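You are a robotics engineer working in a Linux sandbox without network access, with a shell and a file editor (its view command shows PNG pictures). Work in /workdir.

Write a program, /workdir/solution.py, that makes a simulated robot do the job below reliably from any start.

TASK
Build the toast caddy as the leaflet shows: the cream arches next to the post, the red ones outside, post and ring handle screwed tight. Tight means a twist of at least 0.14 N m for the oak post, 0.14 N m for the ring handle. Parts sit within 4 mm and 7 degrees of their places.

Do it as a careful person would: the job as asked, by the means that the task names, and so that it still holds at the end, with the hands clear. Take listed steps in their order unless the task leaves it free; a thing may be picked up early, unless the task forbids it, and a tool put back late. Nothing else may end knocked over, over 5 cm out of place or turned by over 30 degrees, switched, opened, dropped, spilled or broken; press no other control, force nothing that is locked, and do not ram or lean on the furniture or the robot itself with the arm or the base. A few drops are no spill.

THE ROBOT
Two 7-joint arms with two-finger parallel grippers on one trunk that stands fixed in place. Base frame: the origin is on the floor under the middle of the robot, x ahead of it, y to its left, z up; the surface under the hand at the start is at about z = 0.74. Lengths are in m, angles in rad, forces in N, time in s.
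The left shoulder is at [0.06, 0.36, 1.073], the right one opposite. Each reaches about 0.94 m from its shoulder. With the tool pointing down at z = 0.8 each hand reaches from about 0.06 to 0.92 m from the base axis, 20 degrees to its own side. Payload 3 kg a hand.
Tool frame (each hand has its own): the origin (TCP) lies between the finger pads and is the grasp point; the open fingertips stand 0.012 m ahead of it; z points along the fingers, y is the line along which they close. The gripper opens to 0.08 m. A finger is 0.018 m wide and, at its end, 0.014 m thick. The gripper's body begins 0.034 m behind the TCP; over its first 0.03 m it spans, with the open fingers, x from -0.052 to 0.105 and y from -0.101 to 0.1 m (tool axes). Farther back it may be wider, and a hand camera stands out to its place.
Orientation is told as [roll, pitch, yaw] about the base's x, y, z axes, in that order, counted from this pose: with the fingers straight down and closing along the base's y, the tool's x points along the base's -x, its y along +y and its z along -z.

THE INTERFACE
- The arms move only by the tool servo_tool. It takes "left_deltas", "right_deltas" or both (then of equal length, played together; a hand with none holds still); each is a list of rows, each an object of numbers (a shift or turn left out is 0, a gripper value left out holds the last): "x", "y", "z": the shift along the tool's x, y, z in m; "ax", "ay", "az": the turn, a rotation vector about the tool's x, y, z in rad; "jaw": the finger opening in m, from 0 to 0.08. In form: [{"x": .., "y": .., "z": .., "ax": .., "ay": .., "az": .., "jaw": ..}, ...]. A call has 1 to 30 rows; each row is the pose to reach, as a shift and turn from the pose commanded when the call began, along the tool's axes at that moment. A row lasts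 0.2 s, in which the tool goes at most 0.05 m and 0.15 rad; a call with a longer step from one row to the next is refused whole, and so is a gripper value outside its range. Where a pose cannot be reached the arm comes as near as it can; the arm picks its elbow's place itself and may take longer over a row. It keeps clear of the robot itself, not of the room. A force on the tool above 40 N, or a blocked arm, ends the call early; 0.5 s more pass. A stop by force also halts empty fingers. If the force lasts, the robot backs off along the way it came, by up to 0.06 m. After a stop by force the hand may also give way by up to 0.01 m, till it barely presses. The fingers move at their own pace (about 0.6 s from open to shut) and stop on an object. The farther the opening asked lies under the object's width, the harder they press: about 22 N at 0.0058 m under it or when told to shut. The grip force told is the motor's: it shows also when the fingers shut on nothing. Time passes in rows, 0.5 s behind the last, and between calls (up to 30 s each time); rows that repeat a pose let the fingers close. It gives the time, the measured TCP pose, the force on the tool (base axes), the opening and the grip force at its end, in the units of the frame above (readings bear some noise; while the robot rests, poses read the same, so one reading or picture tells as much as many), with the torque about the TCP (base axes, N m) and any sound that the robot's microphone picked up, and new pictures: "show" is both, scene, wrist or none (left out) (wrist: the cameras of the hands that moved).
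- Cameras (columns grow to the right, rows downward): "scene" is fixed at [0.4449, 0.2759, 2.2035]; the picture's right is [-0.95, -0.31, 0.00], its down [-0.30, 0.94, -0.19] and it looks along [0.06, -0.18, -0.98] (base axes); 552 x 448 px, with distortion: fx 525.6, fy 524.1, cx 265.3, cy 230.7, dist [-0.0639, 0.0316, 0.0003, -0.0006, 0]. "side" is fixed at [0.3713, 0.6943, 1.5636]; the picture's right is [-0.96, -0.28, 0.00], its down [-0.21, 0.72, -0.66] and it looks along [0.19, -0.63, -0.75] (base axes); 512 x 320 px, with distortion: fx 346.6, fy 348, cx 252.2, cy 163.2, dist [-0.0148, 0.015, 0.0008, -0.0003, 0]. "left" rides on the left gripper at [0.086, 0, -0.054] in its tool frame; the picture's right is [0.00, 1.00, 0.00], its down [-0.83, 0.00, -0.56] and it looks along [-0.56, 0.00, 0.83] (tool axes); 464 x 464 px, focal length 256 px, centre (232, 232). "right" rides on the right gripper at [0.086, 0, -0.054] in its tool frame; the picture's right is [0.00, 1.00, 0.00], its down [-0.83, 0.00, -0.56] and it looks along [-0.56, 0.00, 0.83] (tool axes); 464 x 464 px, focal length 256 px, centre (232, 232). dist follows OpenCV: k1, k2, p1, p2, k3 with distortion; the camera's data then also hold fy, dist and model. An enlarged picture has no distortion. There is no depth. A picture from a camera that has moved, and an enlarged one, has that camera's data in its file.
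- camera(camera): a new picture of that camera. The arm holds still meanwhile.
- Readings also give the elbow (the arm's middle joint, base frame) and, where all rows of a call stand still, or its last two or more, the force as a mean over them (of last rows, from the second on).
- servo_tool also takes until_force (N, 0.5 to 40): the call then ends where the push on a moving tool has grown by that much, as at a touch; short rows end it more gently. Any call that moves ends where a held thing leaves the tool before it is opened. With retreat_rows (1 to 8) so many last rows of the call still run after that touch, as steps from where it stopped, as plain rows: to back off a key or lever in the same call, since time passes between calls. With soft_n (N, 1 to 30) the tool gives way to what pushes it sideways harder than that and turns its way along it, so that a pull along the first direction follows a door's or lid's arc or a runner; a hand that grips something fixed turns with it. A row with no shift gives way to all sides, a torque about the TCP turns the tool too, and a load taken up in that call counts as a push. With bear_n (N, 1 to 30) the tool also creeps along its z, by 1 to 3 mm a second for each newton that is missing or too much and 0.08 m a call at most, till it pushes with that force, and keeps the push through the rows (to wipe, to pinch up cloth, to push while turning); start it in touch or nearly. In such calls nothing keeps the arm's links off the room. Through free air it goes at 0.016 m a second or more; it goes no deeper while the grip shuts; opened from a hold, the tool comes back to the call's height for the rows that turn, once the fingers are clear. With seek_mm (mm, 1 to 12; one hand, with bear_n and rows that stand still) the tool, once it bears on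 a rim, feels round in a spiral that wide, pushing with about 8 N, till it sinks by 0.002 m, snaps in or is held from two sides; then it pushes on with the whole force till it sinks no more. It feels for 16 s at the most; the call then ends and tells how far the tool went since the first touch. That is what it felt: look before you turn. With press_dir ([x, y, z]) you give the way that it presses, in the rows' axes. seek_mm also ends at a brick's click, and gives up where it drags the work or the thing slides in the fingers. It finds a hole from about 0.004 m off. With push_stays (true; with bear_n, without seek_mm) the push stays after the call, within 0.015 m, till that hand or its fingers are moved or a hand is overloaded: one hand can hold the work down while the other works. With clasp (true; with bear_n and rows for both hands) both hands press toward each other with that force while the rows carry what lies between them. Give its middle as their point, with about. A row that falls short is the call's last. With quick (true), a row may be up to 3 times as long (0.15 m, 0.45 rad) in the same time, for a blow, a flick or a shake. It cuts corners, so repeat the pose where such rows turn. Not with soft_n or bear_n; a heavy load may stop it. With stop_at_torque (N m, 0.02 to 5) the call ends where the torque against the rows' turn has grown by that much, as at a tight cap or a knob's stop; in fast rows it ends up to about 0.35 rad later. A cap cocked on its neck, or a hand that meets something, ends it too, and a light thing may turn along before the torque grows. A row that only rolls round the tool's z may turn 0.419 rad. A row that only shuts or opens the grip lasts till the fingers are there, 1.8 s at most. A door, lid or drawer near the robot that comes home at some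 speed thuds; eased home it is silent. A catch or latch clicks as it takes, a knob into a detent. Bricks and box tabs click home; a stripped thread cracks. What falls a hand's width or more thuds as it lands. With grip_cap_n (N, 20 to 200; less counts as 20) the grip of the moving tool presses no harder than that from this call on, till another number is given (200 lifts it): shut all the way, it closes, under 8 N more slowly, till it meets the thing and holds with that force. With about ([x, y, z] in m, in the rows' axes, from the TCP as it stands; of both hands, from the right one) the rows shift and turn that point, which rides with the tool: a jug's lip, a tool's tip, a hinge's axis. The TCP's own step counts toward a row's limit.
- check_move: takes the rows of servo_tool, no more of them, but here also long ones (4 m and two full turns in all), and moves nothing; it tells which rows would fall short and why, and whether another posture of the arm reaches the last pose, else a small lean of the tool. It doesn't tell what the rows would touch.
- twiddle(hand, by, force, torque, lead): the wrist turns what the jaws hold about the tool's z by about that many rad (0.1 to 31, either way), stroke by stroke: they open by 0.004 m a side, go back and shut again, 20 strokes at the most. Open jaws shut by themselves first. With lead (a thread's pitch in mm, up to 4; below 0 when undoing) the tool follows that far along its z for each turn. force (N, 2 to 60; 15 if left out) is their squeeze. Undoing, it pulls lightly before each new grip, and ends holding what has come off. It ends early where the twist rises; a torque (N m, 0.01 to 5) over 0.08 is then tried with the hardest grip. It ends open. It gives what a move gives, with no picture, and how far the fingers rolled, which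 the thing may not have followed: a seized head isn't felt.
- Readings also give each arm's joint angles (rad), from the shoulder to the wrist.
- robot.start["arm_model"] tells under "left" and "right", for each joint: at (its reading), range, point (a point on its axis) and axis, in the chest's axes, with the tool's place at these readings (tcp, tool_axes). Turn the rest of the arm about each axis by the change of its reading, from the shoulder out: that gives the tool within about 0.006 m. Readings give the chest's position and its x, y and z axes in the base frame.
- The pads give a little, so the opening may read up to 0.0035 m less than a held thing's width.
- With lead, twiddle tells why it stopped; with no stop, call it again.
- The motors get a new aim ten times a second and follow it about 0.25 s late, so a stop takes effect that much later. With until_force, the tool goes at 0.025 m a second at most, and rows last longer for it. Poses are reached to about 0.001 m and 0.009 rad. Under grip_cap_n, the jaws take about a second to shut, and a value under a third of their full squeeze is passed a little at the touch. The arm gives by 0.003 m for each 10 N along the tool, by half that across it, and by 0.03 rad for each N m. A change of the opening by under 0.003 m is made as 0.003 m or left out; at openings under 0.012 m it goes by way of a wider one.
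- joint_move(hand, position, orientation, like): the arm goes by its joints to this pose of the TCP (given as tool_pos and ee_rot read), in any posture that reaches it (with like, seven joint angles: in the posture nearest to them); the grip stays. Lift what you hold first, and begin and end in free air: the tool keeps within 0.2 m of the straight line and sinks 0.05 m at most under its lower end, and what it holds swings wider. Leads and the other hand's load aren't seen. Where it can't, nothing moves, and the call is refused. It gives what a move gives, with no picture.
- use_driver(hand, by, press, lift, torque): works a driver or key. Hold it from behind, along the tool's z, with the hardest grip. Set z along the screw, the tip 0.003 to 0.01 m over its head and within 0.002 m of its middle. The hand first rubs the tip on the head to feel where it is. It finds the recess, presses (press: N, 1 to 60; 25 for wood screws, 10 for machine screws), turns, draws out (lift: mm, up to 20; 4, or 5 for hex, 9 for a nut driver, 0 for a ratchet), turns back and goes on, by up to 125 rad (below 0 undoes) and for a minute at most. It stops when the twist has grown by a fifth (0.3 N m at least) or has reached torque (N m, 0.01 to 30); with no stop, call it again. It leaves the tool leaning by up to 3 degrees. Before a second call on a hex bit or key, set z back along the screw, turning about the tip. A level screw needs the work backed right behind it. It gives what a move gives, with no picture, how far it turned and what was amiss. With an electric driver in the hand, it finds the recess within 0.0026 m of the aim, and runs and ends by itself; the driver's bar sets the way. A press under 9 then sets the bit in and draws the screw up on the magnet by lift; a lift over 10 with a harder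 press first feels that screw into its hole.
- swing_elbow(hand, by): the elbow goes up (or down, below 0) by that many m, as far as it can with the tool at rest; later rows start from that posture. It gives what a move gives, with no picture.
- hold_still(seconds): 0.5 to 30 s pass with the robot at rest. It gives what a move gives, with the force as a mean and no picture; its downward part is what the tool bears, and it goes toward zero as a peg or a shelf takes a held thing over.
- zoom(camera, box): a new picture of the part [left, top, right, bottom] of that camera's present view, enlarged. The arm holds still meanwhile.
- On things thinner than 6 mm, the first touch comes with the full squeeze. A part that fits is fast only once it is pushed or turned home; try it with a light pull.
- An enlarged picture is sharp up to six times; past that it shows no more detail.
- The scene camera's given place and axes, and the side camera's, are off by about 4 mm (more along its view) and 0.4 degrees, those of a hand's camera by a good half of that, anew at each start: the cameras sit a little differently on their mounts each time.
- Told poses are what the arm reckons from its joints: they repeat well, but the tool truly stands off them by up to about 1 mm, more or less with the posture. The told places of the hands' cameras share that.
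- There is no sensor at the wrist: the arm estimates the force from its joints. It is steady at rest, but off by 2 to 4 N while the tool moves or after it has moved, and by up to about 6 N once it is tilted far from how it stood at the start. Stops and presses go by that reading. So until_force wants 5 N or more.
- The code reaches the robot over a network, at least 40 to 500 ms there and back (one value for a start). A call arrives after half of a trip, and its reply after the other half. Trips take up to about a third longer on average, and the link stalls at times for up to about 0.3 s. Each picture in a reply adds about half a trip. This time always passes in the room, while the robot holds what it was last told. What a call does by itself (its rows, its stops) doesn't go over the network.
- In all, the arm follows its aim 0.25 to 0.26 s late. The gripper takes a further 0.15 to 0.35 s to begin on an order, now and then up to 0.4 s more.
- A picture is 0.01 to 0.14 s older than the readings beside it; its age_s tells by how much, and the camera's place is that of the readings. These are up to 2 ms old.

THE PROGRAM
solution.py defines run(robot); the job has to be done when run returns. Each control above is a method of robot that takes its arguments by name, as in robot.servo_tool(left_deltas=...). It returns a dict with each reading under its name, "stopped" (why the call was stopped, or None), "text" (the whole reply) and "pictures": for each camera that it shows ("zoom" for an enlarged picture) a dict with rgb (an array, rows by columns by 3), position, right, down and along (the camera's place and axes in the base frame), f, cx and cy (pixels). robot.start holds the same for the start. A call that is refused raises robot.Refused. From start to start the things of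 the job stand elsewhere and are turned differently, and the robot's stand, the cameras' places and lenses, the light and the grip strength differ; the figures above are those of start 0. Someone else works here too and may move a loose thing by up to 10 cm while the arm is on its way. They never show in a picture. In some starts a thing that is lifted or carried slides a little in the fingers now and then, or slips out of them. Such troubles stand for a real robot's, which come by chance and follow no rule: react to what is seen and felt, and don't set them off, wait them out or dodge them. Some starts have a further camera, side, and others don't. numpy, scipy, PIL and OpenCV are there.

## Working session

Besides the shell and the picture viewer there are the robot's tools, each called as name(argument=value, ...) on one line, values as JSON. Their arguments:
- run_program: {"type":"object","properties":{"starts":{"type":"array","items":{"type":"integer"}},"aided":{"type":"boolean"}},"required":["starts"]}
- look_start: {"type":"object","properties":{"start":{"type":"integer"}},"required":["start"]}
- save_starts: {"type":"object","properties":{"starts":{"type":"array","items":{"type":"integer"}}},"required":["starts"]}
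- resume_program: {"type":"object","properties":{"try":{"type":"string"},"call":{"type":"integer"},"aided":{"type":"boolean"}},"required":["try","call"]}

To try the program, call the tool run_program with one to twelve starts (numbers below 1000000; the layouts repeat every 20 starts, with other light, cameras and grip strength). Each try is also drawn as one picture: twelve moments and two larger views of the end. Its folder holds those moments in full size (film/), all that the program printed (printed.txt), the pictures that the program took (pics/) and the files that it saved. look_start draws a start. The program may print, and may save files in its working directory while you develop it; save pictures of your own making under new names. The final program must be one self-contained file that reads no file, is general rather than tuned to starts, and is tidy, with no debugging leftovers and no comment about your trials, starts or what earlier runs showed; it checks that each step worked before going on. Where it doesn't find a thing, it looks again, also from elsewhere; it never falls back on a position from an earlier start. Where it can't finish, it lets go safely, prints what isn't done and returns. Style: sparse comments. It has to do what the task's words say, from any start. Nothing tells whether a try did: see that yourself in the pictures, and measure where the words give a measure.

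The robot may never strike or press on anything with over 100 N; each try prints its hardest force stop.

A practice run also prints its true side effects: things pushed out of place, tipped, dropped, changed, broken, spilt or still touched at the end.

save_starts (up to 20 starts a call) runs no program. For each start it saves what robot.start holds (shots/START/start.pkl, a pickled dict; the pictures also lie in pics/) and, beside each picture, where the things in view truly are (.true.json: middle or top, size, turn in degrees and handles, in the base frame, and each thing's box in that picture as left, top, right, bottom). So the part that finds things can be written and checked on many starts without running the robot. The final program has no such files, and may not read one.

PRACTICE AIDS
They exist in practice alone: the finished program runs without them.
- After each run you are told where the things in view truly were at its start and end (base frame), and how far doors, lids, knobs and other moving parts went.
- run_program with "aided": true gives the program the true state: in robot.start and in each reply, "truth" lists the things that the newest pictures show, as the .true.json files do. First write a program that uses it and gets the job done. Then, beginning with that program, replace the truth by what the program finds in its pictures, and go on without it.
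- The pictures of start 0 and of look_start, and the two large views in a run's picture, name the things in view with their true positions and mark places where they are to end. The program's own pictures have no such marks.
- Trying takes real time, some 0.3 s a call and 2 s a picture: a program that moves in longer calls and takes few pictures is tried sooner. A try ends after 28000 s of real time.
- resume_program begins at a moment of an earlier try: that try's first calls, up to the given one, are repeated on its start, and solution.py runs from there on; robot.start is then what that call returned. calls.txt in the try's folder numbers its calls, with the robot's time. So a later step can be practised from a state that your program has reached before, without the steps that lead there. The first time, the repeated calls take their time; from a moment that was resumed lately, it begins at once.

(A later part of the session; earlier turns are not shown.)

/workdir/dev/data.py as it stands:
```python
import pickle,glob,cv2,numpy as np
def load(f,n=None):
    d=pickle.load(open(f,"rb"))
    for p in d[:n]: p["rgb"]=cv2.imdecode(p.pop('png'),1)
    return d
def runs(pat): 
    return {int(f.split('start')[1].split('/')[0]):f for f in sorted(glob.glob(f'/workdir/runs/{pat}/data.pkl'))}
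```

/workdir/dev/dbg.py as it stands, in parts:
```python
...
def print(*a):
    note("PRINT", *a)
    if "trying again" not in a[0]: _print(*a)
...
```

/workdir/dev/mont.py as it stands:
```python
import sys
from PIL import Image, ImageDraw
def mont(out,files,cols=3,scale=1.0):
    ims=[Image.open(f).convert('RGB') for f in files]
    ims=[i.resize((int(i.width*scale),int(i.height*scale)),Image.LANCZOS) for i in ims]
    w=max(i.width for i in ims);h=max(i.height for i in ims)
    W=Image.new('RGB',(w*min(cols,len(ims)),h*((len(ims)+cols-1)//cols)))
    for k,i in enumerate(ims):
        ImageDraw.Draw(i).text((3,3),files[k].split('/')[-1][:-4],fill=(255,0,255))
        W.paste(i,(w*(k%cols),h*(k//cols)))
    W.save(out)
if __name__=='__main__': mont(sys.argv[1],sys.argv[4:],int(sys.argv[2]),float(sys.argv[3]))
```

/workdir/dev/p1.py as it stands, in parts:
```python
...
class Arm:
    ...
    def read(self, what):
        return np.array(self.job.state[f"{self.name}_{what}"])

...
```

run_program(starts=[72,77,78,67,71,62,76,80], aided=true)

```text
start 72: the program ran to its end; ended at 363 s after 197 calls; force stops 0; side effects: none; picture: runs/029_start72/film.png
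truly, at the start (base frame, m): toast caddy base middle [0.596, -0.004, 0.755], turned 160.0 degrees; tall arch middle [0.532, 0.401, 0.795], turned -90.0 degrees; tall arch middle [0.532, 0.331, 0.795], turned -90.0 degrees; low arch middle [0.532, 0.436, 0.785], turned -90.0 degrees; low arch middle [0.532, 0.366, 0.785], turned -90.0 degrees; tall arch middle [0.551, -0.226, 0.795], turned -96.0 degrees; tall arch middle [0.547, -0.261, 0.795], turned -96.0 degrees; low arch middle [0.554, -0.191, 0.785], turned -96.0 degrees; low arch middle [0.543, -0.295, 0.785], turned -96.0 degrees; crumb tray middle [0.632, 0.213, 0.747], turned -143.0 degrees; butter pot middle [0.752, 0.265, 0.76], turned -163.0 degrees; crumb tray middle [0.69, -0.207, 0.755], turned 129.0 degrees; jam pot middle [0.693, -0.307, 0.768], turned 64.0 degrees; oak post middle [0.642, 0.479, 0.81], turned -90.0 degrees; ring handle middle [0.643, -0.38, 0.757], turned -178.0 degrees; teal drying board middle [0.621, -0.271, 0.753], turned -96.0 degrees
truly, at the end (base frame, m): toast caddy base middle [0.596, -0.004, 0.755], turned 159.0 degrees; tall arch middle [0.532, 0.401, 0.795], turned -90.0 degrees; tall arch middle [0.532, 0.331, 0.795], turned -90.0 degrees; low arch middle [0.532, 0.436, 0.785], turned -90.0 degrees; low arch middle [0.532, 0.366, 0.785], turned -90.0 degrees; tall arch middle [0.551, -0.226, 0.795], turned -96.0 degrees; tall arch middle [0.547, -0.261, 0.795], turned -96.0 degrees; low arch middle [0.554, -0.191, 0.785], turned -96.0 degrees; low arch middle [0.543, -0.295, 0.785], turned -96.0 degrees; crumb tray middle [0.632, 0.213, 0.747], turned -143.0 degrees; butter pot middle [0.752, 0.265, 0.76], turned -163.0 degrees; crumb tray middle [0.69,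 -0.207, 0.755], turned 129.0 degrees; jam pot middle [0.693, -0.307, 0.768], turned 64.0 degrees; oak post middle [0.596, -0.004, 0.82], turned 9.0 degrees; ring handle middle [0.596, -0.004, 0.903], turned 160.0 degrees; teal drying board middle [0.607, 0.404, 0.753], turned -90.0 degrees
ring yaw -2.6 ['19.0'] ['3.9'] []
The toast caddy is built.

start 77: the program ran to its end; ended at 620 s after 300 calls; force stops 0; side effects: none; picture: runs/029_start77/film.png
truly, at the start (base frame, m): toast caddy base middle [0.655, 0.119, 0.755], turned 4.0 degrees; tall arch middle [0.569, 0.35, 0.795], turned -81.0 degrees; tall arch middle [0.58, 0.281, 0.795], turned -81.0 degrees; low arch middle [0.563, 0.385, 0.785], turned -81.0 degrees; low arch middle [0.574, 0.316, 0.785], turned -81.0 degrees; tall arch middle [0.57, -0.237, 0.795], turned -90.0 degrees; tall arch middle [0.57, -0.272, 0.795], turned -90.0 degrees; low arch middle [0.57, -0.202, 0.785], turned -90.0 degrees; low arch middle [0.57, -0.307, 0.785], turned -90.0 degrees; crumb tray middle [0.737, 0.33, 0.755], turned -81.0 degrees; butter pot middle [0.58, 0.475, 0.765], turned -168.0 degrees; crumb tray middle [0.531, -0.141, 0.752], turned -23.0 degrees; jam pot middle [0.76, -0.32, 0.768], turned -90.0 degrees; oak post middle [0.665, 0.445, 0.81], turned -81.0 degrees; ring handle middle [0.655, -0.356, 0.757], turned -135.0 degrees; teal drying board middle [0.642, 0.365, 0.753], turned -81.0 degrees
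truly, at the end (base frame, m): toast caddy base middle [0.63, 0.118, 0.755], turned 3.0 degrees; tall arch middle [0.569, 0.35, 0.795], turned -81.0 degrees; tall arch middle [0.58, 0.281, 0.795], turned -81.0 degrees; low arch middle [0.563, 0.385, 0.785], turned -81.0 degrees; low arch middle [0.574, 0.316, 0.785], turned -81.0 degrees; tall arch middle [0.57, -0.237, 0.795], turned -90.0 degrees; tall arch middle [0.57, -0.272, 0.795], turned -90.0 degrees; low arch middle [0.57, -0.202, 0.785], turned -90.0 degrees; low arch middle [0.57, -0.307, 0.785], turned -90.0 degrees; crumb tray middle [0.737, 0.33, 0.755], turned -81.0 degrees; butter pot middle [0.58, 0.475, 0.765], turned -168.0 degrees; crumb tray middle [0.531, -0.141, 0.752], turned -23.0 degrees; jam pot middle [0.76, -0.32, 0.768], turned -90.0 degrees; oak post middle [0.63, 0.118, 0.82], turned 70.0 degrees; ring handle middle [0.63, 0.118, 0.903], turned 2.0 degrees; teal drying board middle [0.642, 0.365, 0.753], turned -81.0 degrees
ring yaw -3.7 ['19.0'] ['12.0', '12.2', '12.4', '12.7', '12.4', '11.9', '11.9', '12.7', '12.2', '12.3', '13.1', '12.3', '12.8', '12.8', '13.1', '13.2', '3.8'] [' the ring handle does not go in; trying again', ' the ring handle does not go in; trying again']
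The toast caddy is built.

start 78: the program ran to its end; ended at 415 s after 215 calls; force stops 0; side effects: none; picture: runs/029_start78/film.png
truly, at the start (base frame, m): toast caddy base middle [0.597, -0.013, 0.755], turned 166.0 degrees; tall arch middle [0.52, 0.272, 0.795], turned -90.0 degrees; tall arch middle [0.52, 0.202, 0.795], turned -90.0 degrees; low arch middle [0.52, 0.307, 0.785], turned -90.0 degrees; low arch middle [0.52, 0.237, 0.785], turned -90.0 degrees; tall arch middle [0.505, -0.296, 0.795], turned -81.0 degrees; tall arch middle [0.51, -0.331, 0.795], turned -81.0 degrees; low arch middle [0.499, -0.262, 0.785], turned -81.0 degrees; low arch middle [0.516, -0.366, 0.785], turned -81.0 degrees; crumb tray middle [0.724, 0.193, 0.755], turned -170.0 degrees; butter pot middle [0.735, 0.341, 0.768], turned -14.0 degrees; crumb tray middle [0.611, -0.261, 0.755], turned -50.0 degrees; jam pot middle [0.689, -0.352, 0.768], turned 113.0 degrees; oak post middle [0.63, 0.35, 0.81], turned -90.0 degrees; ring handle middle [0.525, -0.509, 0.749], turned 107.0 degrees; teal drying board middle [0.585, -0.322, 0.753], turned -81.0 degrees
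truly, at the end (base frame, m): toast caddy base middle [0.597, -0.014, 0.755], turned 165.0 degrees; tall arch middle [0.52, 0.272, 0.795], turned -90.0 degrees; tall arch middle [0.52, 0.202, 0.795], turned -90.0 degrees; low arch middle [0.52, 0.307, 0.785], turned -90.0 degrees; low arch middle [0.52, 0.237, 0.785], turned -90.0 degrees; tall arch middle [0.505, -0.296, 0.795], turned -81.0 degrees; tall arch middle [0.51, -0.331, 0.795], turned -81.0 degrees; low arch middle [0.499, -0.262, 0.785], turned -81.0 degrees; low arch middle [0.516, -0.366, 0.785], turned -81.0 degrees; crumb tray middle [0.724, 0.193, 0.755], turned -170.0 degrees; butter pot middle [0.735, 0.341, 0.768], turned -14.0 degrees; crumb tray middle [0.611, -0.261, 0.755], turned -50.0 degrees; jam pot middle [0.689, -0.352, 0.768], turned 113.0 degrees; oak post middle [0.597, -0.014, 0.82], turned 59.0 degrees; ring handle middle [0.597, -0.014, 0.903], turned 165.0 degrees; teal drying board middle [0.585, -0.322, 0.753], turned -81.0 degrees
ring yaw 0.2 ['19.0'] ['4.1'] [' the ring handle does not show in its place; tryin']
The toast caddy is built.

start 67: the program ran to its end; ended at 406 s after 221 calls; force stops 0; side effects: none; picture: runs/029_start67/film.png
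truly, at the start (base frame, m): toast caddy base middle [0.569, 0.09, 0.755], turned -88.0 degrees; tall arch middle [0.42, 0.422, 0.795], turned -90.0 degrees; tall arch middle [0.42, 0.352, 0.795], turned -90.0 degrees; low arch middle [0.42, 0.457, 0.785], turned -90.0 degrees; low arch middle [0.42, 0.387, 0.785], turned -90.0 degrees; tall arch middle [0.423, -0.184, 0.795], turned -91.0 degrees; tall arch middle [0.422, -0.219, 0.795], turned -91.0 degrees; low arch middle [0.423, -0.149, 0.785], turned -91.0 degrees; low arch middle [0.422, -0.254, 0.785], turned -91.0 degrees; crumb tray middle [0.571, 0.333, 0.755], turned 6.0 degrees; butter pot middle [0.603, 0.515, 0.768], turned -119.0 degrees; crumb tray middle [0.534, -0.219, 0.755], turned -75.0 degrees; jam pot middle [0.612, -0.27, 0.768], turned -91.0 degrees; oak post middle [0.53, 0.5, 0.81], turned -90.0 degrees; ring handle middle [0.532, -0.323, 0.757], turned 165.0 degrees; teal drying board middle [0.497, -0.223, 0.753], turned -91.0 degrees
truly, at the end (base frame, m): toast caddy base middle [0.57, 0.093, 0.755], turned -91.0 degrees; tall arch middle [0.42, 0.422, 0.795], turned -90.0 degrees; tall arch middle [0.42, 0.352, 0.795], turned -90.0 degrees; low arch middle [0.42, 0.457, 0.785], turned -90.0 degrees; low arch middle [0.42, 0.387, 0.785], turned -90.0 degrees; tall arch middle [0.423, -0.184, 0.795], turned -91.0 degrees; tall arch middle [0.422, -0.219, 0.795], turned -91.0 degrees; low arch middle [0.423, -0.149, 0.785], turned -91.0 degrees; low arch middle [0.422, -0.254, 0.785], turned -91.0 degrees; crumb tray middle [0.571, 0.333, 0.755], turned 6.0 degrees; butter pot middle [0.603, 0.515, 0.768], turned -119.0 degrees; crumb tray middle [0.534, -0.219, 0.755], turned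 -75.0 degrees; jam pot middle [0.612, -0.27, 0.768], turned -91.0 degrees; oak post middle [0.57, 0.093, 0.82], turned -89.0 degrees; ring handle middle [0.57, 0.093, 0.903], turned -94.0 degrees; teal drying board middle [0.495, 0.425, 0.753], turned -90.0 degrees
ring yaw -5.1 ['19.1'] ['4.6'] [' the fingers met something on the way to the ring ']
The toast caddy is built.

start 71: the program ran to its end; ended at 475 s after 228 calls; force stops 0; side effects: none; picture: runs/029_start71/film.png
truly, at the start (base frame, m): toast caddy base middle [0.658, -0.054, 0.755], turned 179.0 degrees; tall arch middle [0.579, 0.287, 0.795], turned -90.0 degrees; tall arch middle [0.579, 0.217, 0.795], turned -90.0 degrees; low arch middle [0.578, 0.322, 0.785], turned -90.0 degrees; low arch middle [0.579, 0.252, 0.785], turned -90.0 degrees; tall arch middle [0.575, -0.305, 0.795], turned -100.0 degrees; tall arch middle [0.568, -0.34, 0.795], turned -100.0 degrees; low arch middle [0.581, -0.271, 0.785], turned -100.0 degrees; low arch middle [0.562, -0.374, 0.785], turned -100.0 degrees; crumb tray middle [0.732, 0.26, 0.755], turned 158.0 degrees; butter pot middle [0.564, 0.374, 0.768], turned -98.0 degrees; crumb tray middle [0.694, -0.245, 0.753], turned -120.0 degrees; jam pot middle [0.748, -0.386, 0.768], turned -114.0 degrees; oak post middle [0.688, 0.366, 0.81], turned -90.0 degrees; ring handle middle [0.646, -0.477, 0.754], turned 15.0 degrees; teal drying board middle [0.641, -0.356, 0.753], turned -100.0 degrees
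truly, at the end (base frame, m): toast caddy base middle [0.619, -0.051, 0.755], turned 177.0 degrees; tall arch middle [0.579, 0.287, 0.795], turned -90.0 degrees; tall arch middle [0.579, 0.217, 0.795], turned -90.0 degrees; low arch middle [0.578, 0.322, 0.785], turned -90.0 degrees; low arch middle [0.579, 0.252, 0.785], turned -90.0 degrees; tall arch middle [0.575, -0.305, 0.795], turned -100.0 degrees; tall arch middle [0.568, -0.34, 0.795], turned -100.0 degrees; low arch middle [0.581, -0.271, 0.785], turned -100.0 degrees; low arch middle [0.562, -0.374, 0.785], turned -100.0 degrees; crumb tray middle [0.732, 0.26, 0.755], turned 158.0 degrees; butter pot middle [0.564, 0.374, 0.768], turned -98.0 degrees; crumb tray middle [0.694, -0.245, 0.753], turned -120.0 degrees; jam pot middle [0.748, -0.386, 0.768], turned -114.0 degrees; oak post middle [0.619, -0.051, 0.82], turned -156.0 degrees; ring handle middle [0.619, -0.051, 0.903], turned 178.0 degrees; teal drying board middle [0.641, -0.356, 0.753], turned -100.0 degrees
ring yaw -2.9 ['19.0'] ['4.1'] [' the fingers met something on the way to the ring ']
The toast caddy is built.

start 62: the program ran to its end; ended at 479 s after 256 calls; force stops 0; side effects: none; picture: runs/029_start62/film.png
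truly, at the start (base frame, m): toast caddy base middle [0.644, 0.06, 0.755], turned -103.0 degrees; tall arch middle [0.525, 0.386, 0.795], turned -85.0 degrees; tall arch middle [0.532, 0.316, 0.795], turned -85.0 degrees; low arch middle [0.522, 0.421, 0.785], turned -85.0 degrees; low arch middle [0.528, 0.351, 0.785], turned -85.0 degrees; tall arch middle [0.52, -0.237, 0.795], turned -90.0 degrees; tall arch middle [0.52, -0.272, 0.795], turned -90.0 degrees; low arch middle [0.52, -0.202, 0.785], turned -90.0 degrees; low arch middle [0.52, -0.307, 0.785], turned -90.0 degrees; crumb tray middle [0.659, 0.357, 0.755], turned -85.0 degrees; butter pot middle [0.756, 0.353, 0.768], turned 19.0 degrees; crumb tray middle [0.658, -0.214, 0.755], turned -151.0 degrees; jam pot middle [0.71, -0.32, 0.768], turned -90.0 degrees; oak post middle [0.627, 0.474, 0.81], turned -85.0 degrees; ring handle middle [0.61, -0.358, 0.757], turned -111.0 degrees; teal drying board middle [0.599, 0.396, 0.753], turned -85.0 degrees
truly, at the end (base frame, m): toast caddy base middle [0.645, 0.06, 0.755], turned -103.0 degrees; tall arch middle [0.525, 0.386, 0.795], turned -85.0 degrees; tall arch middle [0.532, 0.316, 0.795], turned -85.0 degrees; low arch middle [0.522, 0.421, 0.785], turned -85.0 degrees; low arch middle [0.528, 0.351, 0.785], turned -85.0 degrees; tall arch middle [0.519, -0.236, 0.795], turned -90.0 degrees; tall arch middle [0.519, -0.271, 0.795], turned -90.0 degrees; low arch middle [0.519, -0.201, 0.785], turned -90.0 degrees; low arch middle [0.519, -0.306, 0.785], turned -90.0 degrees; crumb tray middle [0.659, 0.357, 0.755], turned -85.0 degrees; butter pot middle [0.756, 0.353, 0.768], turned 19.0 degrees; crumb tray middle [0.657, -0.213, 0.755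], turned -151.0 degrees; jam pot middle [0.709, -0.319, 0.768], turned -90.0 degrees; oak post middle [0.645, 0.06, 0.82], turned 57.0 degrees; ring handle middle [0.645, 0.06, 0.903], turned 76.0 degrees; teal drying board middle [0.599, 0.396, 0.753], turned -85.0 degrees
ring yaw -5.3 ['19.0'] ['5.0'] [' the ring handle slipped out of the fingers; tryin']
The toast caddy is built.

start 76: the program ran to its end; ended at 588 s after 302 calls; force stops 0; side effects: none; picture: runs/029_start76/film.png
truly, at the start (base frame, m): toast caddy base middle [0.547, -0.103, 0.755], turned -113.0 degrees; tall arch middle [0.473, 0.241, 0.795], turned -94.0 degrees; tall arch middle [0.468, 0.171, 0.795], turned -94.0 degrees; low arch middle [0.476, 0.275, 0.785], turned -94.0 degrees; low arch middle [0.47, 0.206, 0.785], turned -94.0 degrees; tall arch middle [0.47, -0.387, 0.795], turned -90.0 degrees; tall arch middle [0.47, -0.422, 0.795], turned -90.0 degrees; low arch middle [0.47, -0.352, 0.785], turned -90.0 degrees; low arch middle [0.47, -0.457, 0.785], turned -90.0 degrees; crumb tray middle [0.61, 0.218, 0.755], turned -116.0 degrees; butter pot middle [0.689, 0.18, 0.768], turned 62.0 degrees; crumb tray middle [0.6, -0.38, 0.755], turned -90.0 degrees; jam pot middle [0.66, -0.47, 0.768], turned -90.0 degrees; oak post middle [0.589, 0.31, 0.81], turned -94.0 degrees; ring handle middle [0.529, -0.561, 0.749], turned -94.0 degrees; teal drying board middle [0.548, 0.238, 0.753], turned -94.0 degrees
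truly, at the end (base frame, m): toast caddy base middle [0.552, -0.105, 0.755], turned -117.0 degrees; tall arch middle [0.473, 0.241, 0.795], turned -94.0 degrees; tall arch middle [0.468, 0.171, 0.795], turned -94.0 degrees; low arch middle [0.476, 0.275, 0.785], turned -94.0 degrees; low arch middle [0.47, 0.206, 0.785], turned -94.0 degrees; tall arch middle [0.47, -0.387, 0.795], turned -90.0 degrees; tall arch middle [0.47, -0.422, 0.795], turned -90.0 degrees; low arch middle [0.47, -0.352, 0.785], turned -90.0 degrees; low arch middle [0.47, -0.456, 0.785], turned -90.0 degrees; crumb tray middle [0.61, 0.218, 0.755], turned -116.0 degrees; butter pot middle [0.689, 0.18, 0.768], turned 62.0 degrees; crumb tray middle [0.6, -0.379, 0.755], turned -90.0 degrees; jam pot middle [0.66, -0.469, 0.768], turned -90.0 degrees; oak post middle [0.552, -0.105, 0.82], turned 7.0 degrees; ring handle middle [0.552, -0.105, 0.903], turned -117.0 degrees; teal drying board middle [0.545, -0.424, 0.753], turned -90.0 degrees
ring yaw -6.0 ['19.0'] ['3.6'] [' the oak post slipped out of the fingers; trying a', ' the oak post does not show in its place; trying a', ' the fingers met something on the way to the ring ', ' the fingers met something on the way to the ring ', ' the ring handle is not where it was; trying again']
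The toast caddy is built.

start 80: the program ran to its end; ended at 368 s after 203 calls; force stops 0; side effects: none; picture: runs/029_start80/film.png
truly, at the start (base frame, m): toast caddy base middle [0.606, -0.022, 0.755], turned 12.0 degrees; tall arch middle [0.537, 0.334, 0.795], turned -90.0 degrees; tall arch middle [0.537, 0.264, 0.795], turned -90.0 degrees; low arch middle [0.537, 0.369, 0.785], turned -90.0 degrees; low arch middle [0.537, 0.299, 0.785], turned -90.0 degrees; tall arch middle [0.517, -0.287, 0.795], turned -88.0 degrees; tall arch middle [0.518, -0.322, 0.795], turned -88.0 degrees; low arch middle [0.516, -0.252, 0.785], turned -88.0 degrees; low arch middle [0.52, -0.357, 0.785], turned -88.0 degrees; crumb tray middle [0.683, 0.172, 0.747], turned -29.0 degrees; butter pot middle [0.716, 0.437, 0.768], turned -101.0 degrees; crumb tray middle [0.635, -0.213, 0.755], turned 123.0 degrees; jam pot middle [0.71, -0.362, 0.768], turned -88.0 degrees; oak post middle [0.647, 0.412, 0.81], turned -90.0 degrees; ring handle middle [0.664, -0.439, 0.752], turned 178.0 degrees; teal drying board middle [0.594, -0.322, 0.753], turned -88.0 degrees
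truly, at the end (base frame, m): toast caddy base middle [0.587, -0.025, 0.755], turned 11.0 degrees; tall arch middle [0.537, 0.334, 0.795], turned -90.0 degrees; tall arch middle [0.537, 0.264, 0.795], turned -90.0 degrees; low arch middle [0.537, 0.369, 0.785], turned -90.0 degrees; low arch middle [0.537, 0.299, 0.785], turned -90.0 degrees; tall arch middle [0.517, -0.287, 0.795], turned -88.0 degrees; tall arch middle [0.518, -0.322, 0.795], turned -88.0 degrees; low arch middle [0.516, -0.252, 0.785], turned -88.0 degrees; low arch middle [0.52, -0.357, 0.785], turned -88.0 degrees; crumb tray middle [0.683, 0.172, 0.747], turned -29.0 degrees; butter pot middle [0.716, 0.437, 0.768], turned -101.0 degrees; crumb tray middle [0.635, -0.213, 0.755], turned 123.0 degrees; jam pot middle [0.71, -0.362, 0.768], turned -88.0 degrees; oak post middle [0.587, -0.025, 0.82], turned 39.0 degrees; ring handle middle [0.587, -0.025, 0.903], turned -169.0 degrees; teal drying board middle [0.594, -0.322, 0.753], turned -88.0 degrees
ring yaw -1.7 ['19.0'] ['4.0'] []
The toast caddy is built.
```

```bash
cd /workdir/dev; mkdir -p bak29; cp p?.py bak29/; n=$(grep -n "FITTED oak" ../runs/029_start77/log.txt | cut -d: -f1); tail -n +$n ../runs/029_start77/log.txt | grep -v "vantage\|stroke" | cut -c1-135 | sed -n '1,30p;44,52p;78,104p'; grep calibrated ../runs/029_start77/log.txt
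```

```text
34 t250 FITTED oak post
35 t260 chose right ring handle [654 -357 756] 1.4 0 0.025 [0.2 1.2 6.8] [0.0 0.0 -1.0]
37 t265 see 0.94 [2.8 5.7 -7.2] 8.2 #26
38 t270 see 0.62 [-3.2 -4.7 7.8] 2.1 #26 #27
39 t276 grip 0.024 0.6 None
40 t283 hand over 0 [609 -50 1030] [0.00 0.90 -0.44] [0.00 -0.58 -0.82]
42 t291 see 0.88 [-1.3 0.4 -7.9] 3.6 #28
43 t294 see 0.57 [2.6 -1.5 7.9] 3.5 #28 #29
44 t301 grip 0.0075 0.76 None
45 t317   base [0.20 -0.03 0.08] 0.067 0.91
47 t324    anchor [-3.2 -1.1 0.2] 0.41 #31
48 t324    anchor [3.6 1.7 -0.7] 0.84 #32
49 t324 held 0.75 slid [-6.5 -0.4 -0.7] [2.4 -5.9 11.3] at [-3 0 37] [3.6 -7.3 14.9] #31 #32
50 t330 lowered -2.0 [0.4 0.9 12.0] [0.64 -0.26 0.92] True
51 t332    anchor [0.64 0.40 -0.83] 0.4 #33
52 t332    anchor [3.3 1.9 -0.7] 0.88 #34
53 t332 held 0.72 slid [-6.2 0.0 -1.3] [7.8 -4.4 11.1] at [0 1 38] [6.8 2.7 0.7] #33 #34
54 t338 lowered -2.0 [1.1 -0.9 12.2] [-4.2 -0.2 0.8] True
55 t339    anchor [-0.31 -0.31 -0.66] 0.49 #35
56 t339    anchor [3.9 2.4 -0.4] 0.86 #36
57 t339 held 0.75 slid [-6.0 0.1 -1.9] [10 -26 9] at [2 -1 38] [-0 -24 -1] #35 #36
58 t345 lowered -2.0 [-0.4 0.7 12.4] [-0.2 0.3 -1.4] True
59 t347    anchor [0.16 0.24 0.18] 0.48 #37
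60 t347    anchor [3.6 2.0 -0.3] 0.86 #38
61 t347 held 0.7 slid [-6.3 0.5 -0.9] [12.3 -7.2 10.0] at [-1 1 38] [0.9 19.1 -0.3] #37 #38
62 t353 lowered -2.0 [2.2 1.1 12.7] [0.7 -4.9 -0.3] True
63 t354    anchor [-0.49 -0.06 0.28] 0.46 #39
64 t354    anchor [4.0 2.1 -0.5] 0.86 #40
65 t354 held 0.73 slid [-6.8 0.7 -1.1] [13.6 -8.7 8.9] at [2 1 37] [1.7 -6.7 -1.5] #39 #40
66 t360 lowered -2.0 [-0.2 -2.4 12.4] [-3.2 3.3 6.6] True
80 t390   base [3.3 1.0 0.5] -0.028 0.9
82 t396    anchor [-3.3 -0.9 0.0] 0.51 #48
83 t396    anchor [3.3 1.9 -0.9] 0.98 #49
84 t396 held 0.7 slid [-7.3 0.0 -0.4] [14.3 8.9 4.8] at [-4 2 38] [19.3 2.5 2.9] #48 #49
85 t402 lowered -2.0 [0.5 -0.4 12.2] [1.3 -1.4 1.8] True
86 t404    anchor [-0.33 -0.14 -0.18] 0.49 #50
87 t404    anchor [3.6 2.2 -0.9] 0.96 #51
88 t404 held 0.73 slid [-7.4 0.7 -0.4] [15.8 2.6 5.2] at [0 0 38] [3.0 -4.9 2.3] #50 #51
89 t410 lowered -2.0 [0.4 -1.6 12.3] [-4.0 -2.9 2.3] True
115 t462 unwind right [-1.1 -0.9 0.8 2.6 0.6 1.3 -0.7] False
116 t470   base [3.2 1.2 1.1] 0.032 0.9
118 t477    anchor [0.80 -0.20 -0.38] 0.67 #65
119 t477    anchor [-0.54 0.81 -0.56] 0.8 #66
120 t477 held 0.87 slid [-9.2 1.0 0.8] [32 145 8] at [-11 1 39] [36 143 6] #65 #66
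121 t485 lowered -2.0 [0.0 -0.1 3.8] [-3.4 2.5 1.3] True
128 t578   base [-1.3 -0.1 0.2] -0.37 0.92
129 t599   base [-0.01 -0.04 -0.12] 0.005 0.91
130 t604   base [-0.03 -0.02 -0.16] -0.0053 0.91
131 t604 tight 19.0 8/5 3/3 -3/5 3/4 7/6 10/7 12/6 13/6 7/8 3/5 -3/5 2/6 7/4 19/7 27/7 31/8 29/6 44/7 0.0093 0.00025
132 t604   base [-0.01 0.01 -0.17] -0.003 0.9
133 t609    anchor [4.3 0.9 -0.1] 0.51 #71
134 t609    anchor [-3.0 0.4 -0.4] 0.81 #72
135 t609 check 0.57 [-3.2 -0.2 2.4] [136 -67 3071]
136 t609 FITTED ring handle
137 t609 PRINT The toast caddy is built.
0 t38 calibrated 4 [1.3 1.3 -3.1 -2.2 0.3 -0.3] [-0.00 -0.01] -0.94
1 t59 calibrated 4 [3.0 0.3 0.6 -2.6 1.6 1.2] [-0.03 -0.02] -0.7
```

```bash
cd /workdir/runs/029_start77; python /workdir/dev/mont.py /workdir/dev/m.png 3 0.9 o047_31.jpg o049_31.jpg o049_32.jpg o120_65.jpg o120_66.jpg o135_71.jpg; ls -la /workdir/dev/m.png; cat /workdir/dev/off.py
```

```text
-rw-r--r-- 1 agent agent 2667089 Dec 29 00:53 /workdir/dev/m.png
import sys,time,os,re,glob; sys.path.insert(0,'/workdir/dev')
for f in ('p1','p2','p3','p4'): exec(compile(open(f'/workdir/dev/{f}.py').read(),f,'exec'))
from data import load,runs
np.set_printoptions(suppress=True,linewidth=170,precision=2)
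def note(*a,**k): pass
class FA:
    def __init__(s,name): s.name=name; s.mount=np.zeros(6); s.cast=np.zeros(2)
def views_of(d,idx=None):
    arms={h:FA(h) for h in('left','right')}; out=[]
    for p in d:
        if 'mount' in p: arms[p['hand']].mount=p['mount']; arms[p['hand']].cast=p['cast']
    for i in (range(len(d)) if idx is None else idx):
        p=d[i]; a=arms[p['hand']]; a.tool=p['tool']; a.width=p['width']
        v=View(p,a); v.tag=p['tag']; v.truth=p['truth']; v.p=p; v.n=i; out.append(v)
    return arms,out
def overlay(v,items,scale=1):
    im=cv2.resize(v.p['rgb'],None,fx=scale,fy=scale,interpolation=cv2.INTER_CUBIC)
    for kind,T in items:
        P=BASE_POINTS[v.shows(apply(T,BASE_POINTS))] if kind is None else outline(v,kind,T)[0]
        if len(P):
            for q in v.project(apply(T,P)): cv2.circle(im,tuple(int(c) for c in np.clip((q*scale-.5)*16,-1e5,1e5)),12,(255,0,255),-1,cv2.LINE_AA,4)
    return im
def sheet(ims,cols,f='/workdir/dev/m.png'):
    ims=list(ims)
    while len(ims)%cols: ims.append(ims[0]*0)
    cv2.imwrite(f,np.vstack([np.hstack(ims[i:i+cols]) for i in range(0,len(ims),cols)])[...,::-1])
def flat(v,T,z,x0,x1,y0,y1,res=0.0002):
    g=np.stack(np.meshgrid(np.arange(x0,x1,res)+res/2,np.arange(y1,y0,-res)-res/2),-1)
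    return np.clip(sample(v.p['rgb'].astype(np.float32),v.project(apply(T,np.dstack([g,np.full(g.shape[:2],z)])))),0,255)Traceback (most recent call last):
  File "/workdir/dev/mont.py", line 12, in <module>
    if __name__=='__main__': mont(sys.argv[1],sys.argv[4:],int(sys.argv[2]),float(sys.argv[3]))
                             ~~~~^^^^^^^^^^^^^^^^^^^^^^^^^^^^^^^^^^^^^^^^^^^^^^^^^^^^^^^^^^^^^^
  File "/workdir/dev/mont.py", line 4, in mont
    ims=[Image.open(f).convert('RGB') for f in files]
         ~~~~~~~~~~^^^
    fp = builtins.open(filename, "rb")
FileNotFoundError: [Errno 2] No such file or directory: 'o135_71.jpg'
```

View /workdir/dev/m.png

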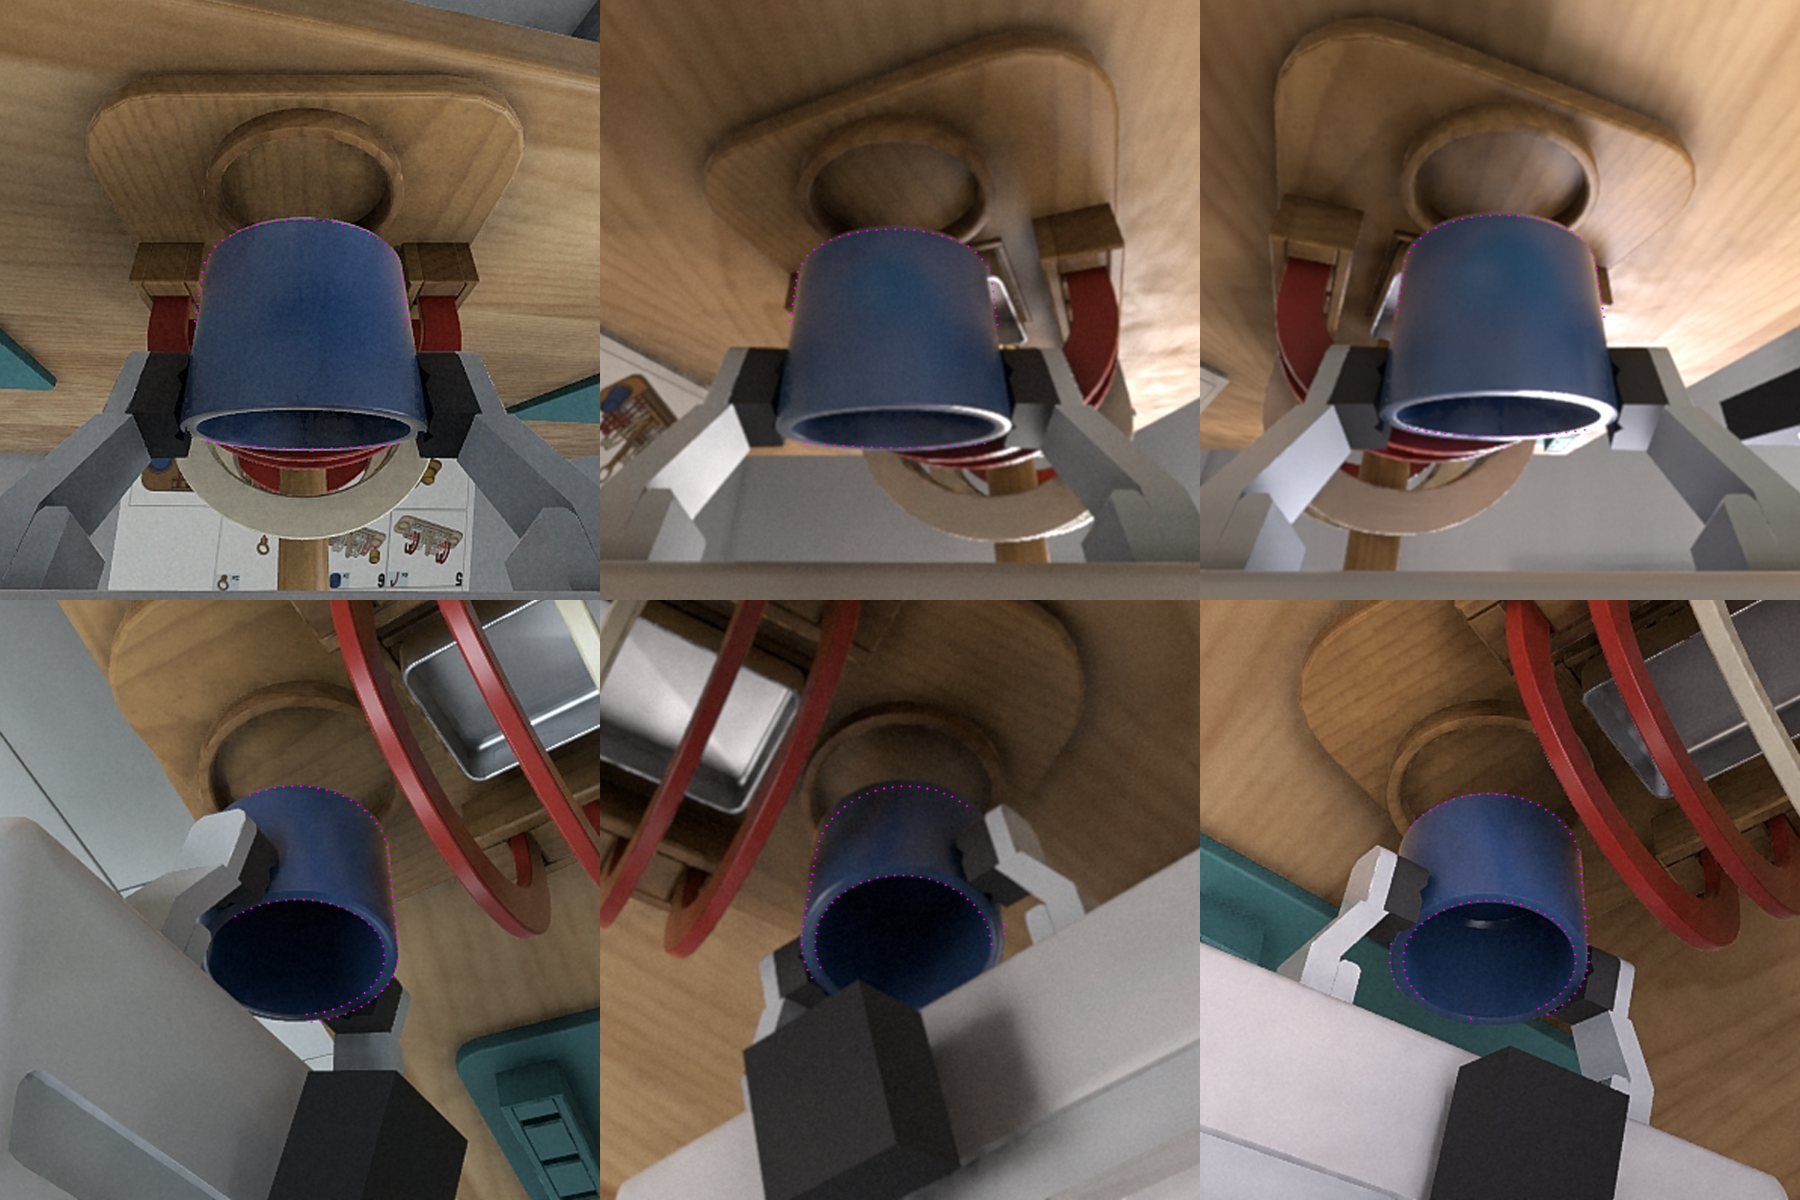

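```bash
cd /workdir/runs/029_start77; python /workdir/dev/mont.py /workdir/dev/m.png 3 0.9 o047_31.jpg o049_31.jpg o049_32.jpg o118_65.jpg o120_66.jpg o133_71.jpg && ls -la /workdir/dev/m.png
```

```text
-rw-r--r-- 1 agent agent 1030485 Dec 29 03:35 /workdir/dev/m.png
```

View /workdir/dev/m.png

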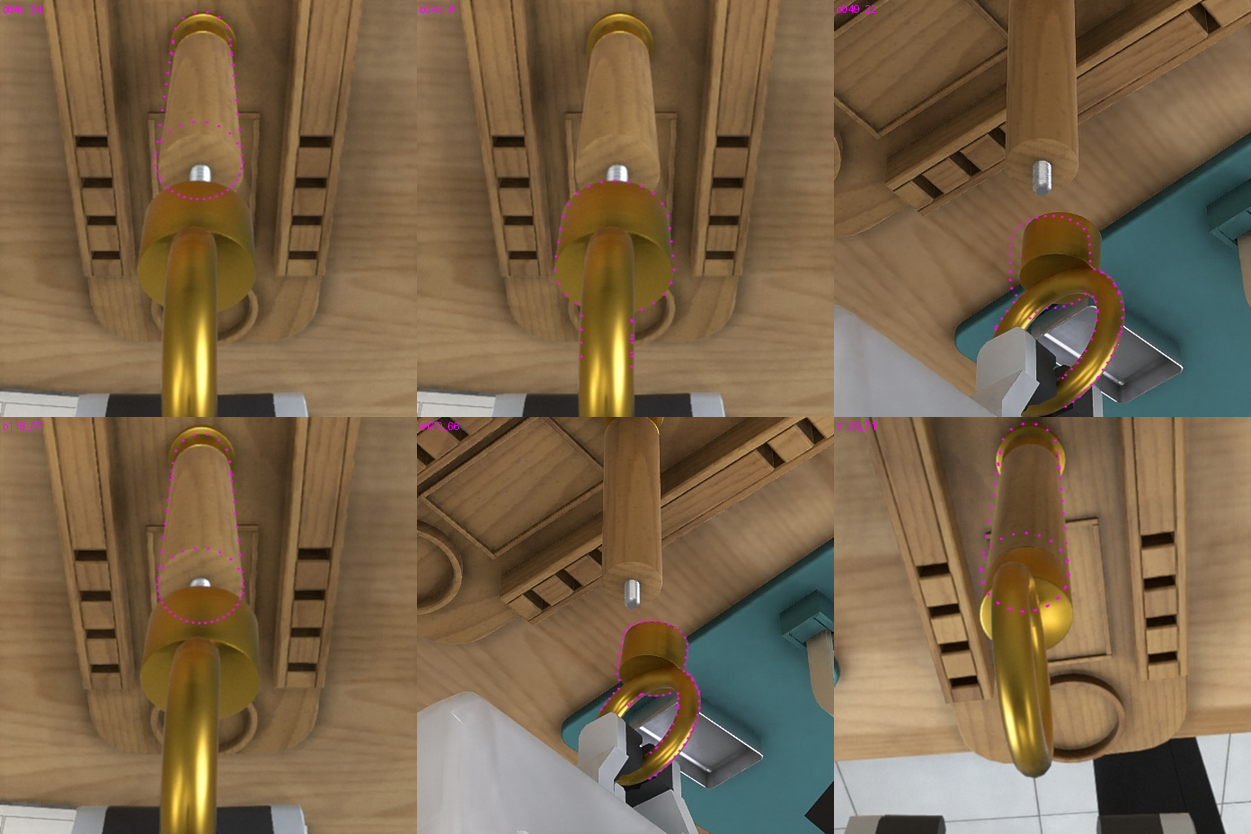

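```bash
cd /workdir/dev; python - <<'E'
import glob,re
for d in sorted(glob.glob('../runs/02[45789]_start*/log.txt')):
    L=open(d).read().split('\n')
    i=[k for k,l in enumerate(L) if 'chose' in l and 'ring handle' in l]
    if not i: continue
    S=L[i[0]:]
    low=[l.split(']')[0].split()[-1] for l in S if 'lowered' in l]
    an=[l.split('anchor')[1].split('#')[0].strip() for l in S if 'anchor' in l][:2]
    print(d.split('/')[2],len(low),an)
E
cat data.py; python -c "
import pickle; d=pickle.load(open('../runs/029_start77/data.pkl','rb')); print([t for t in d[31]['truth'] if t['name'] in('ring handle','oak post')])"
```

```text
024_start100 1 ['[1.0 1.3 -1.3] 0.78', '[-0.36 -0.76 -0.99] 0.93']
024_start101 0 []
024_start102 1 ['[1.5 2.0 -1.1] 0.8', '[-1.6 0.1 -0.3] 0.89']
024_start103 1 ['[0.5 -0.3 -1.7] 0.73', '[-1.5 1.4 -0.4] 0.91']
024_start105 1 ['[0.7 -2.1 -0.9] 0.79', '[1.5 1.0 -0.2] 0.91']
024_start106 1 ['[-0.9 -2.3 -1.4] 0.77', '[-1.8 2.8 -0.8] 0.9']
024_start107 1 ['[0.65 -0.73 -0.99] 0.75', '[-0.8 -1.3 -0.6] 0.98']
024_start109 1 ['[-1.6 -0.2 -1.8] 0.8', '[0.73 -0.32 -0.66] 0.93']
024_start53 1 ['[1.3 0.2 -0.5] 0.69', '[-0.43 0.11 -0.83] 0.96']
024_start57 1 ['[-0.2 0.1 -1.4] 0.78', '[-0.0 1.2 -0.5] 0.96']
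024_start58 1 ['[-1.1 1.3 -1.1] 0.79', '[1.6 -0.2 -0.8] 0.92']
025_start60 1 ['[-0.0 -0.3 -1.2] 0.79', '[-1.3 0.4 -0.5] 0.91']
025_start61 1 ['[0.20 0.18 -0.65] 0.74', '[0.5 2.5 -0.8] 1.0']
025_start62 1 ['[-0.1 -0.5 -1.5] 0.8', '[1.3 -1.0 -0.5] 0.77']
025_start63 1 ['[0.5 0.2 -1.5] 0.84', '[-0.1 3.3 -0.6] 0.92']
025_start64 1 ['[2.1 -1.6 -1.2] 0.8', '[-1.2 2.9 -0.4] 0.94']
025_start65 2 ['[0.3 -1.9 -1.2] 0.8', '[1.5 -0.2 -0.5] 0.84']
025_start66 1 ['[1.3 1.7 -1.0] 0.77', '[-1.1 -0.3 -0.8] 1.0']
025_start67 1 ['[1.7 -0.1 -0.8] 0.79', '[0.1 1.8 -0.2] 0.9']
025_start68 1 ['[2.0 -1.1 -1.0] 0.68', '[-0.4 -0.4 -1.0] 0.95']
025_start69 1 ['[0.4 0.3 -1.2] 0.79', '[1.6 2.7 -0.3] 0.78']
025_start70 1 ['[1.6 1.5 -0.2] 0.73', '[-0.67 -0.90 -0.38] 0.71']
025_start71 1 ['[0.4 0.6 -1.4] 0.82', '[1.1 1.1 -0.6] 0.75']
028_start72 3 ['[0.7 1.6 -1.2] 0.83', '[-1.4 0.2 -0.3] 0.85']
028_start82 1 ['[0.5 -0.5 -1.2] 0.75', '[-1.4 0.7 -0.8] 0.89']
029_start62 1 ['[0.8 0.3 -1.1] 0.77', '[0.2 -0.8 -1.0] 0.93']
029_start67 1 ['[1.1 0.0 -1.1] 0.79', '[-1.0 2.6 -0.8] 0.87']
029_start71 1 ['[1.3 -0.2 -1.3] 0.7', '[-0.3 2.2 -0.9] 0.88']
029_start72 1 ['[1.1 0.1 -0.5] 0.68', '[-1.8 0.8 -0.8] 0.82']
029_start76 1 ['[0.6 0.7 -1.3] 0.69', '[-0.72 0.67 -0.45] 0.78']
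029_start77 17 ['[-3.2 -1.1 0.2] 0.41', '[3.6 1.7 -0.7] 0.84']
029_start78 1 ['[1.0 -0.5 -1.1] 0.75', '[-0.88 -0.07 -0.92] 0.92']
029_start80 1 ['[0.71 0.03 -0.89] 0.75', '[-1.3 2.2 -0.9] 0.94']
import pickle,glob,cv2,numpy as np
def load(f,n=None):
    d=pickle.load(open(f,"rb"))
    for p in d[:n]: p["rgb"]=cv2.imdecode(p.pop('png'),1)
    return d
def runs(pat): 
    return {int(f.split('start')[1].split('/')[0]):f for f in sorted(glob.glob(f'/workdir/runs/{pat}/data.pkl'))}
[{'name': 'oak post', 'centre': [0.63, 0.118, 0.82], 'size': [0.025, 0.025, 0.124], 'yaw': 71.0, 'tilt': 0, 'foot_top_z': [0.758, 0.882]}, {'name': 'ring handle', 'centre': [0.625, 0.117, 0.941], 'size': [0.052, 0.025, 0.066], 'yaw': 4.0, 'tilt': 5, 'foot_top_z': [0.905, 0.976]}]
```

```bash
cd /workdir/dev; python - <<'E'
import glob,re,numpy as np
for d in sorted(glob.glob('../runs/02[45789]_start*/log.txt')):
    L=open(d).read().split('\n')
    i=[k for k,l in enumerate(L) if 'chose' in l and 'ring handle' in l]
    if not i: continue
    S=L[i[0]:]
    for k,l in enumerate(S):
        if ' check ' in l:
            f=lambda x:(round(float(np.linalg.norm([float(v) for v in x.split('[')[1].split(']')[0].split()][:2])),1),float(x.split(']')[1].split()[0]))
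            print(d.split('/')[2][:3],d.split('start')[1][:3],f(S[k-2]),f(S[k-1]),l.split('check')[1].split(']')[0]+']', 'FAIL' if 'PRINT' in S[k+1] else '')
E
sed -n '/hand over/,/stroke/p' ../runs/028_start72/log.txt | grep anchor | tail -6
```

```text
024 100 (1.8, 0.59) (1.9, 0.8)  0.5 [-0.19 0.10 -0.24] 
024 102 (0.8, 0.7) (1.8, 0.84)  0.77 [-0.11 0.27 -0.45] 
024 103 (1.1, 0.67) (0.7, 0.88)  0.74 [-0.07 -0.09 0.19] 
024 105 (0.1, 0.59) (1.5, 0.79)  0.7 [0.02 0.05 -0.14] 
024 106 (0.8, 0.63) (1.2, 0.76)  0.69 [-0.85 0.17 -0.89] 
024 107 (0.8, 0.67) (1.5, 0.84)  0.78 [-0.09 -0.38 -0.17] 
024 109 (3.0, 0.68) (1.2, 0.92)  0.49 [-0.52 0.34 -0.15] 
024 53/ (1.5, 0.72) (0.7, 0.88)  0.78 [0.41 0.62 -0.58] 
024 57/ (0.7, 0.59) (0.8, 0.96)  0.69 [-0.54 0.29 -0.88] 
024 58/ (2.3, 0.5) (3.7, 0.93)  0.4 [6.1 -2.6 -4.5] FAIL
025 60/ (1.3, 0.69) (0.6, 0.92)  0.65 [-0.9 0.1 -1.4] 
025 61/ (1.3, 0.58) (2.3, 0.84)  0.71 [0.03 -0.10 0.19] 
025 62/ (1.4, 0.71) (1.1, 0.72)  0.55 [-0.57 0.25 -0.44] 
025 63/ (1.3, 0.73) (2.0, 0.88)  0.77 [-0.12 0.04 0.08] 
025 64/ (1.0, 0.63) (2.3, 0.96)  0.72 [-0.19 0.09 -0.13] 
025 65/ (2.0, 0.8) (1.5, 0.78)  0.7 [0.14 0.15 -0.14] 
025 66/ (2.6, 0.63) (0.5, 0.84)  0.75 [-1.4 0.5 -1.6] 
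025 67/ (1.0, 0.56) (2.5, 0.86)  0.7 [0.25 -0.07 0.14] 
025 68/ (5.4, 0.55) (4.5, 0.88)  0.49 [2.0 0.7 1.6] 
025 69/ (2.0, 0.65) (2.6, 0.83)  0.71 [0.37 0.05 -0.09] 
025 70/ (1.6, 0.69) (0.9, 0.66)  0.8 [0.25 0.13 -0.29] 
025 71/ (1.2, 0.66) (0.8, 0.68)  0.67 [-0.07 0.32 -0.24] 
028 72/ (4.2, 0.45) (4.4, 0.76)  0.53 [1.2 -1.8 1.9] 
028 82/ (0.9, 0.68) (1.7, 0.76)  0.78 [-0.16 0.13 -0.17] 
029 62/ (4.8, 0.53) (3.3, 0.88)  0.48 [4.5 -0.4 1.3] 
029 67/ (2.8, 0.49) (1.3, 0.76)  0.67 [0.35 -0.30 -0.33] 
029 71/ (3.8, 0.62) (3.3, 0.85)  0.56 [-0.6 -0.6 1.2] 
029 72/ (1.7, 0.64) (1.8, 0.73)  0.69 [0.27 0.16 -0.68] 
029 76/ (1.8, 0.54) (2.2, 0.93)  0.71 [-0.34 0.38 -0.15] 
029 77/ (4.4, 0.51) (3.0, 0.81)  0.57 [-3.2 -0.2 2.4] 
029 78/ (2.8, 0.61) (3.5, 1.0)  0.63 [-6.3 1.0 -1.1] FAIL
029 80/ (4.9, 0.65) (4.4, 0.96)  0.62 [0.3 1.1 -1.0] 
242 t838    anchor [0.7 1.6 -1.2] 0.83 #121
243 t838    anchor [-1.4 0.2 -0.3] 0.85 #122
246 t844    anchor [-0.00 -0.18 -0.29] 0.83 #123
247 t844    anchor [-1.4 0.3 -0.2] 0.83 #124
250 t850    anchor [-0.00 0.04 -0.35] 0.84 #125
251 t850    anchor [-1.5 0.3 -0.0] 0.87 #126
```

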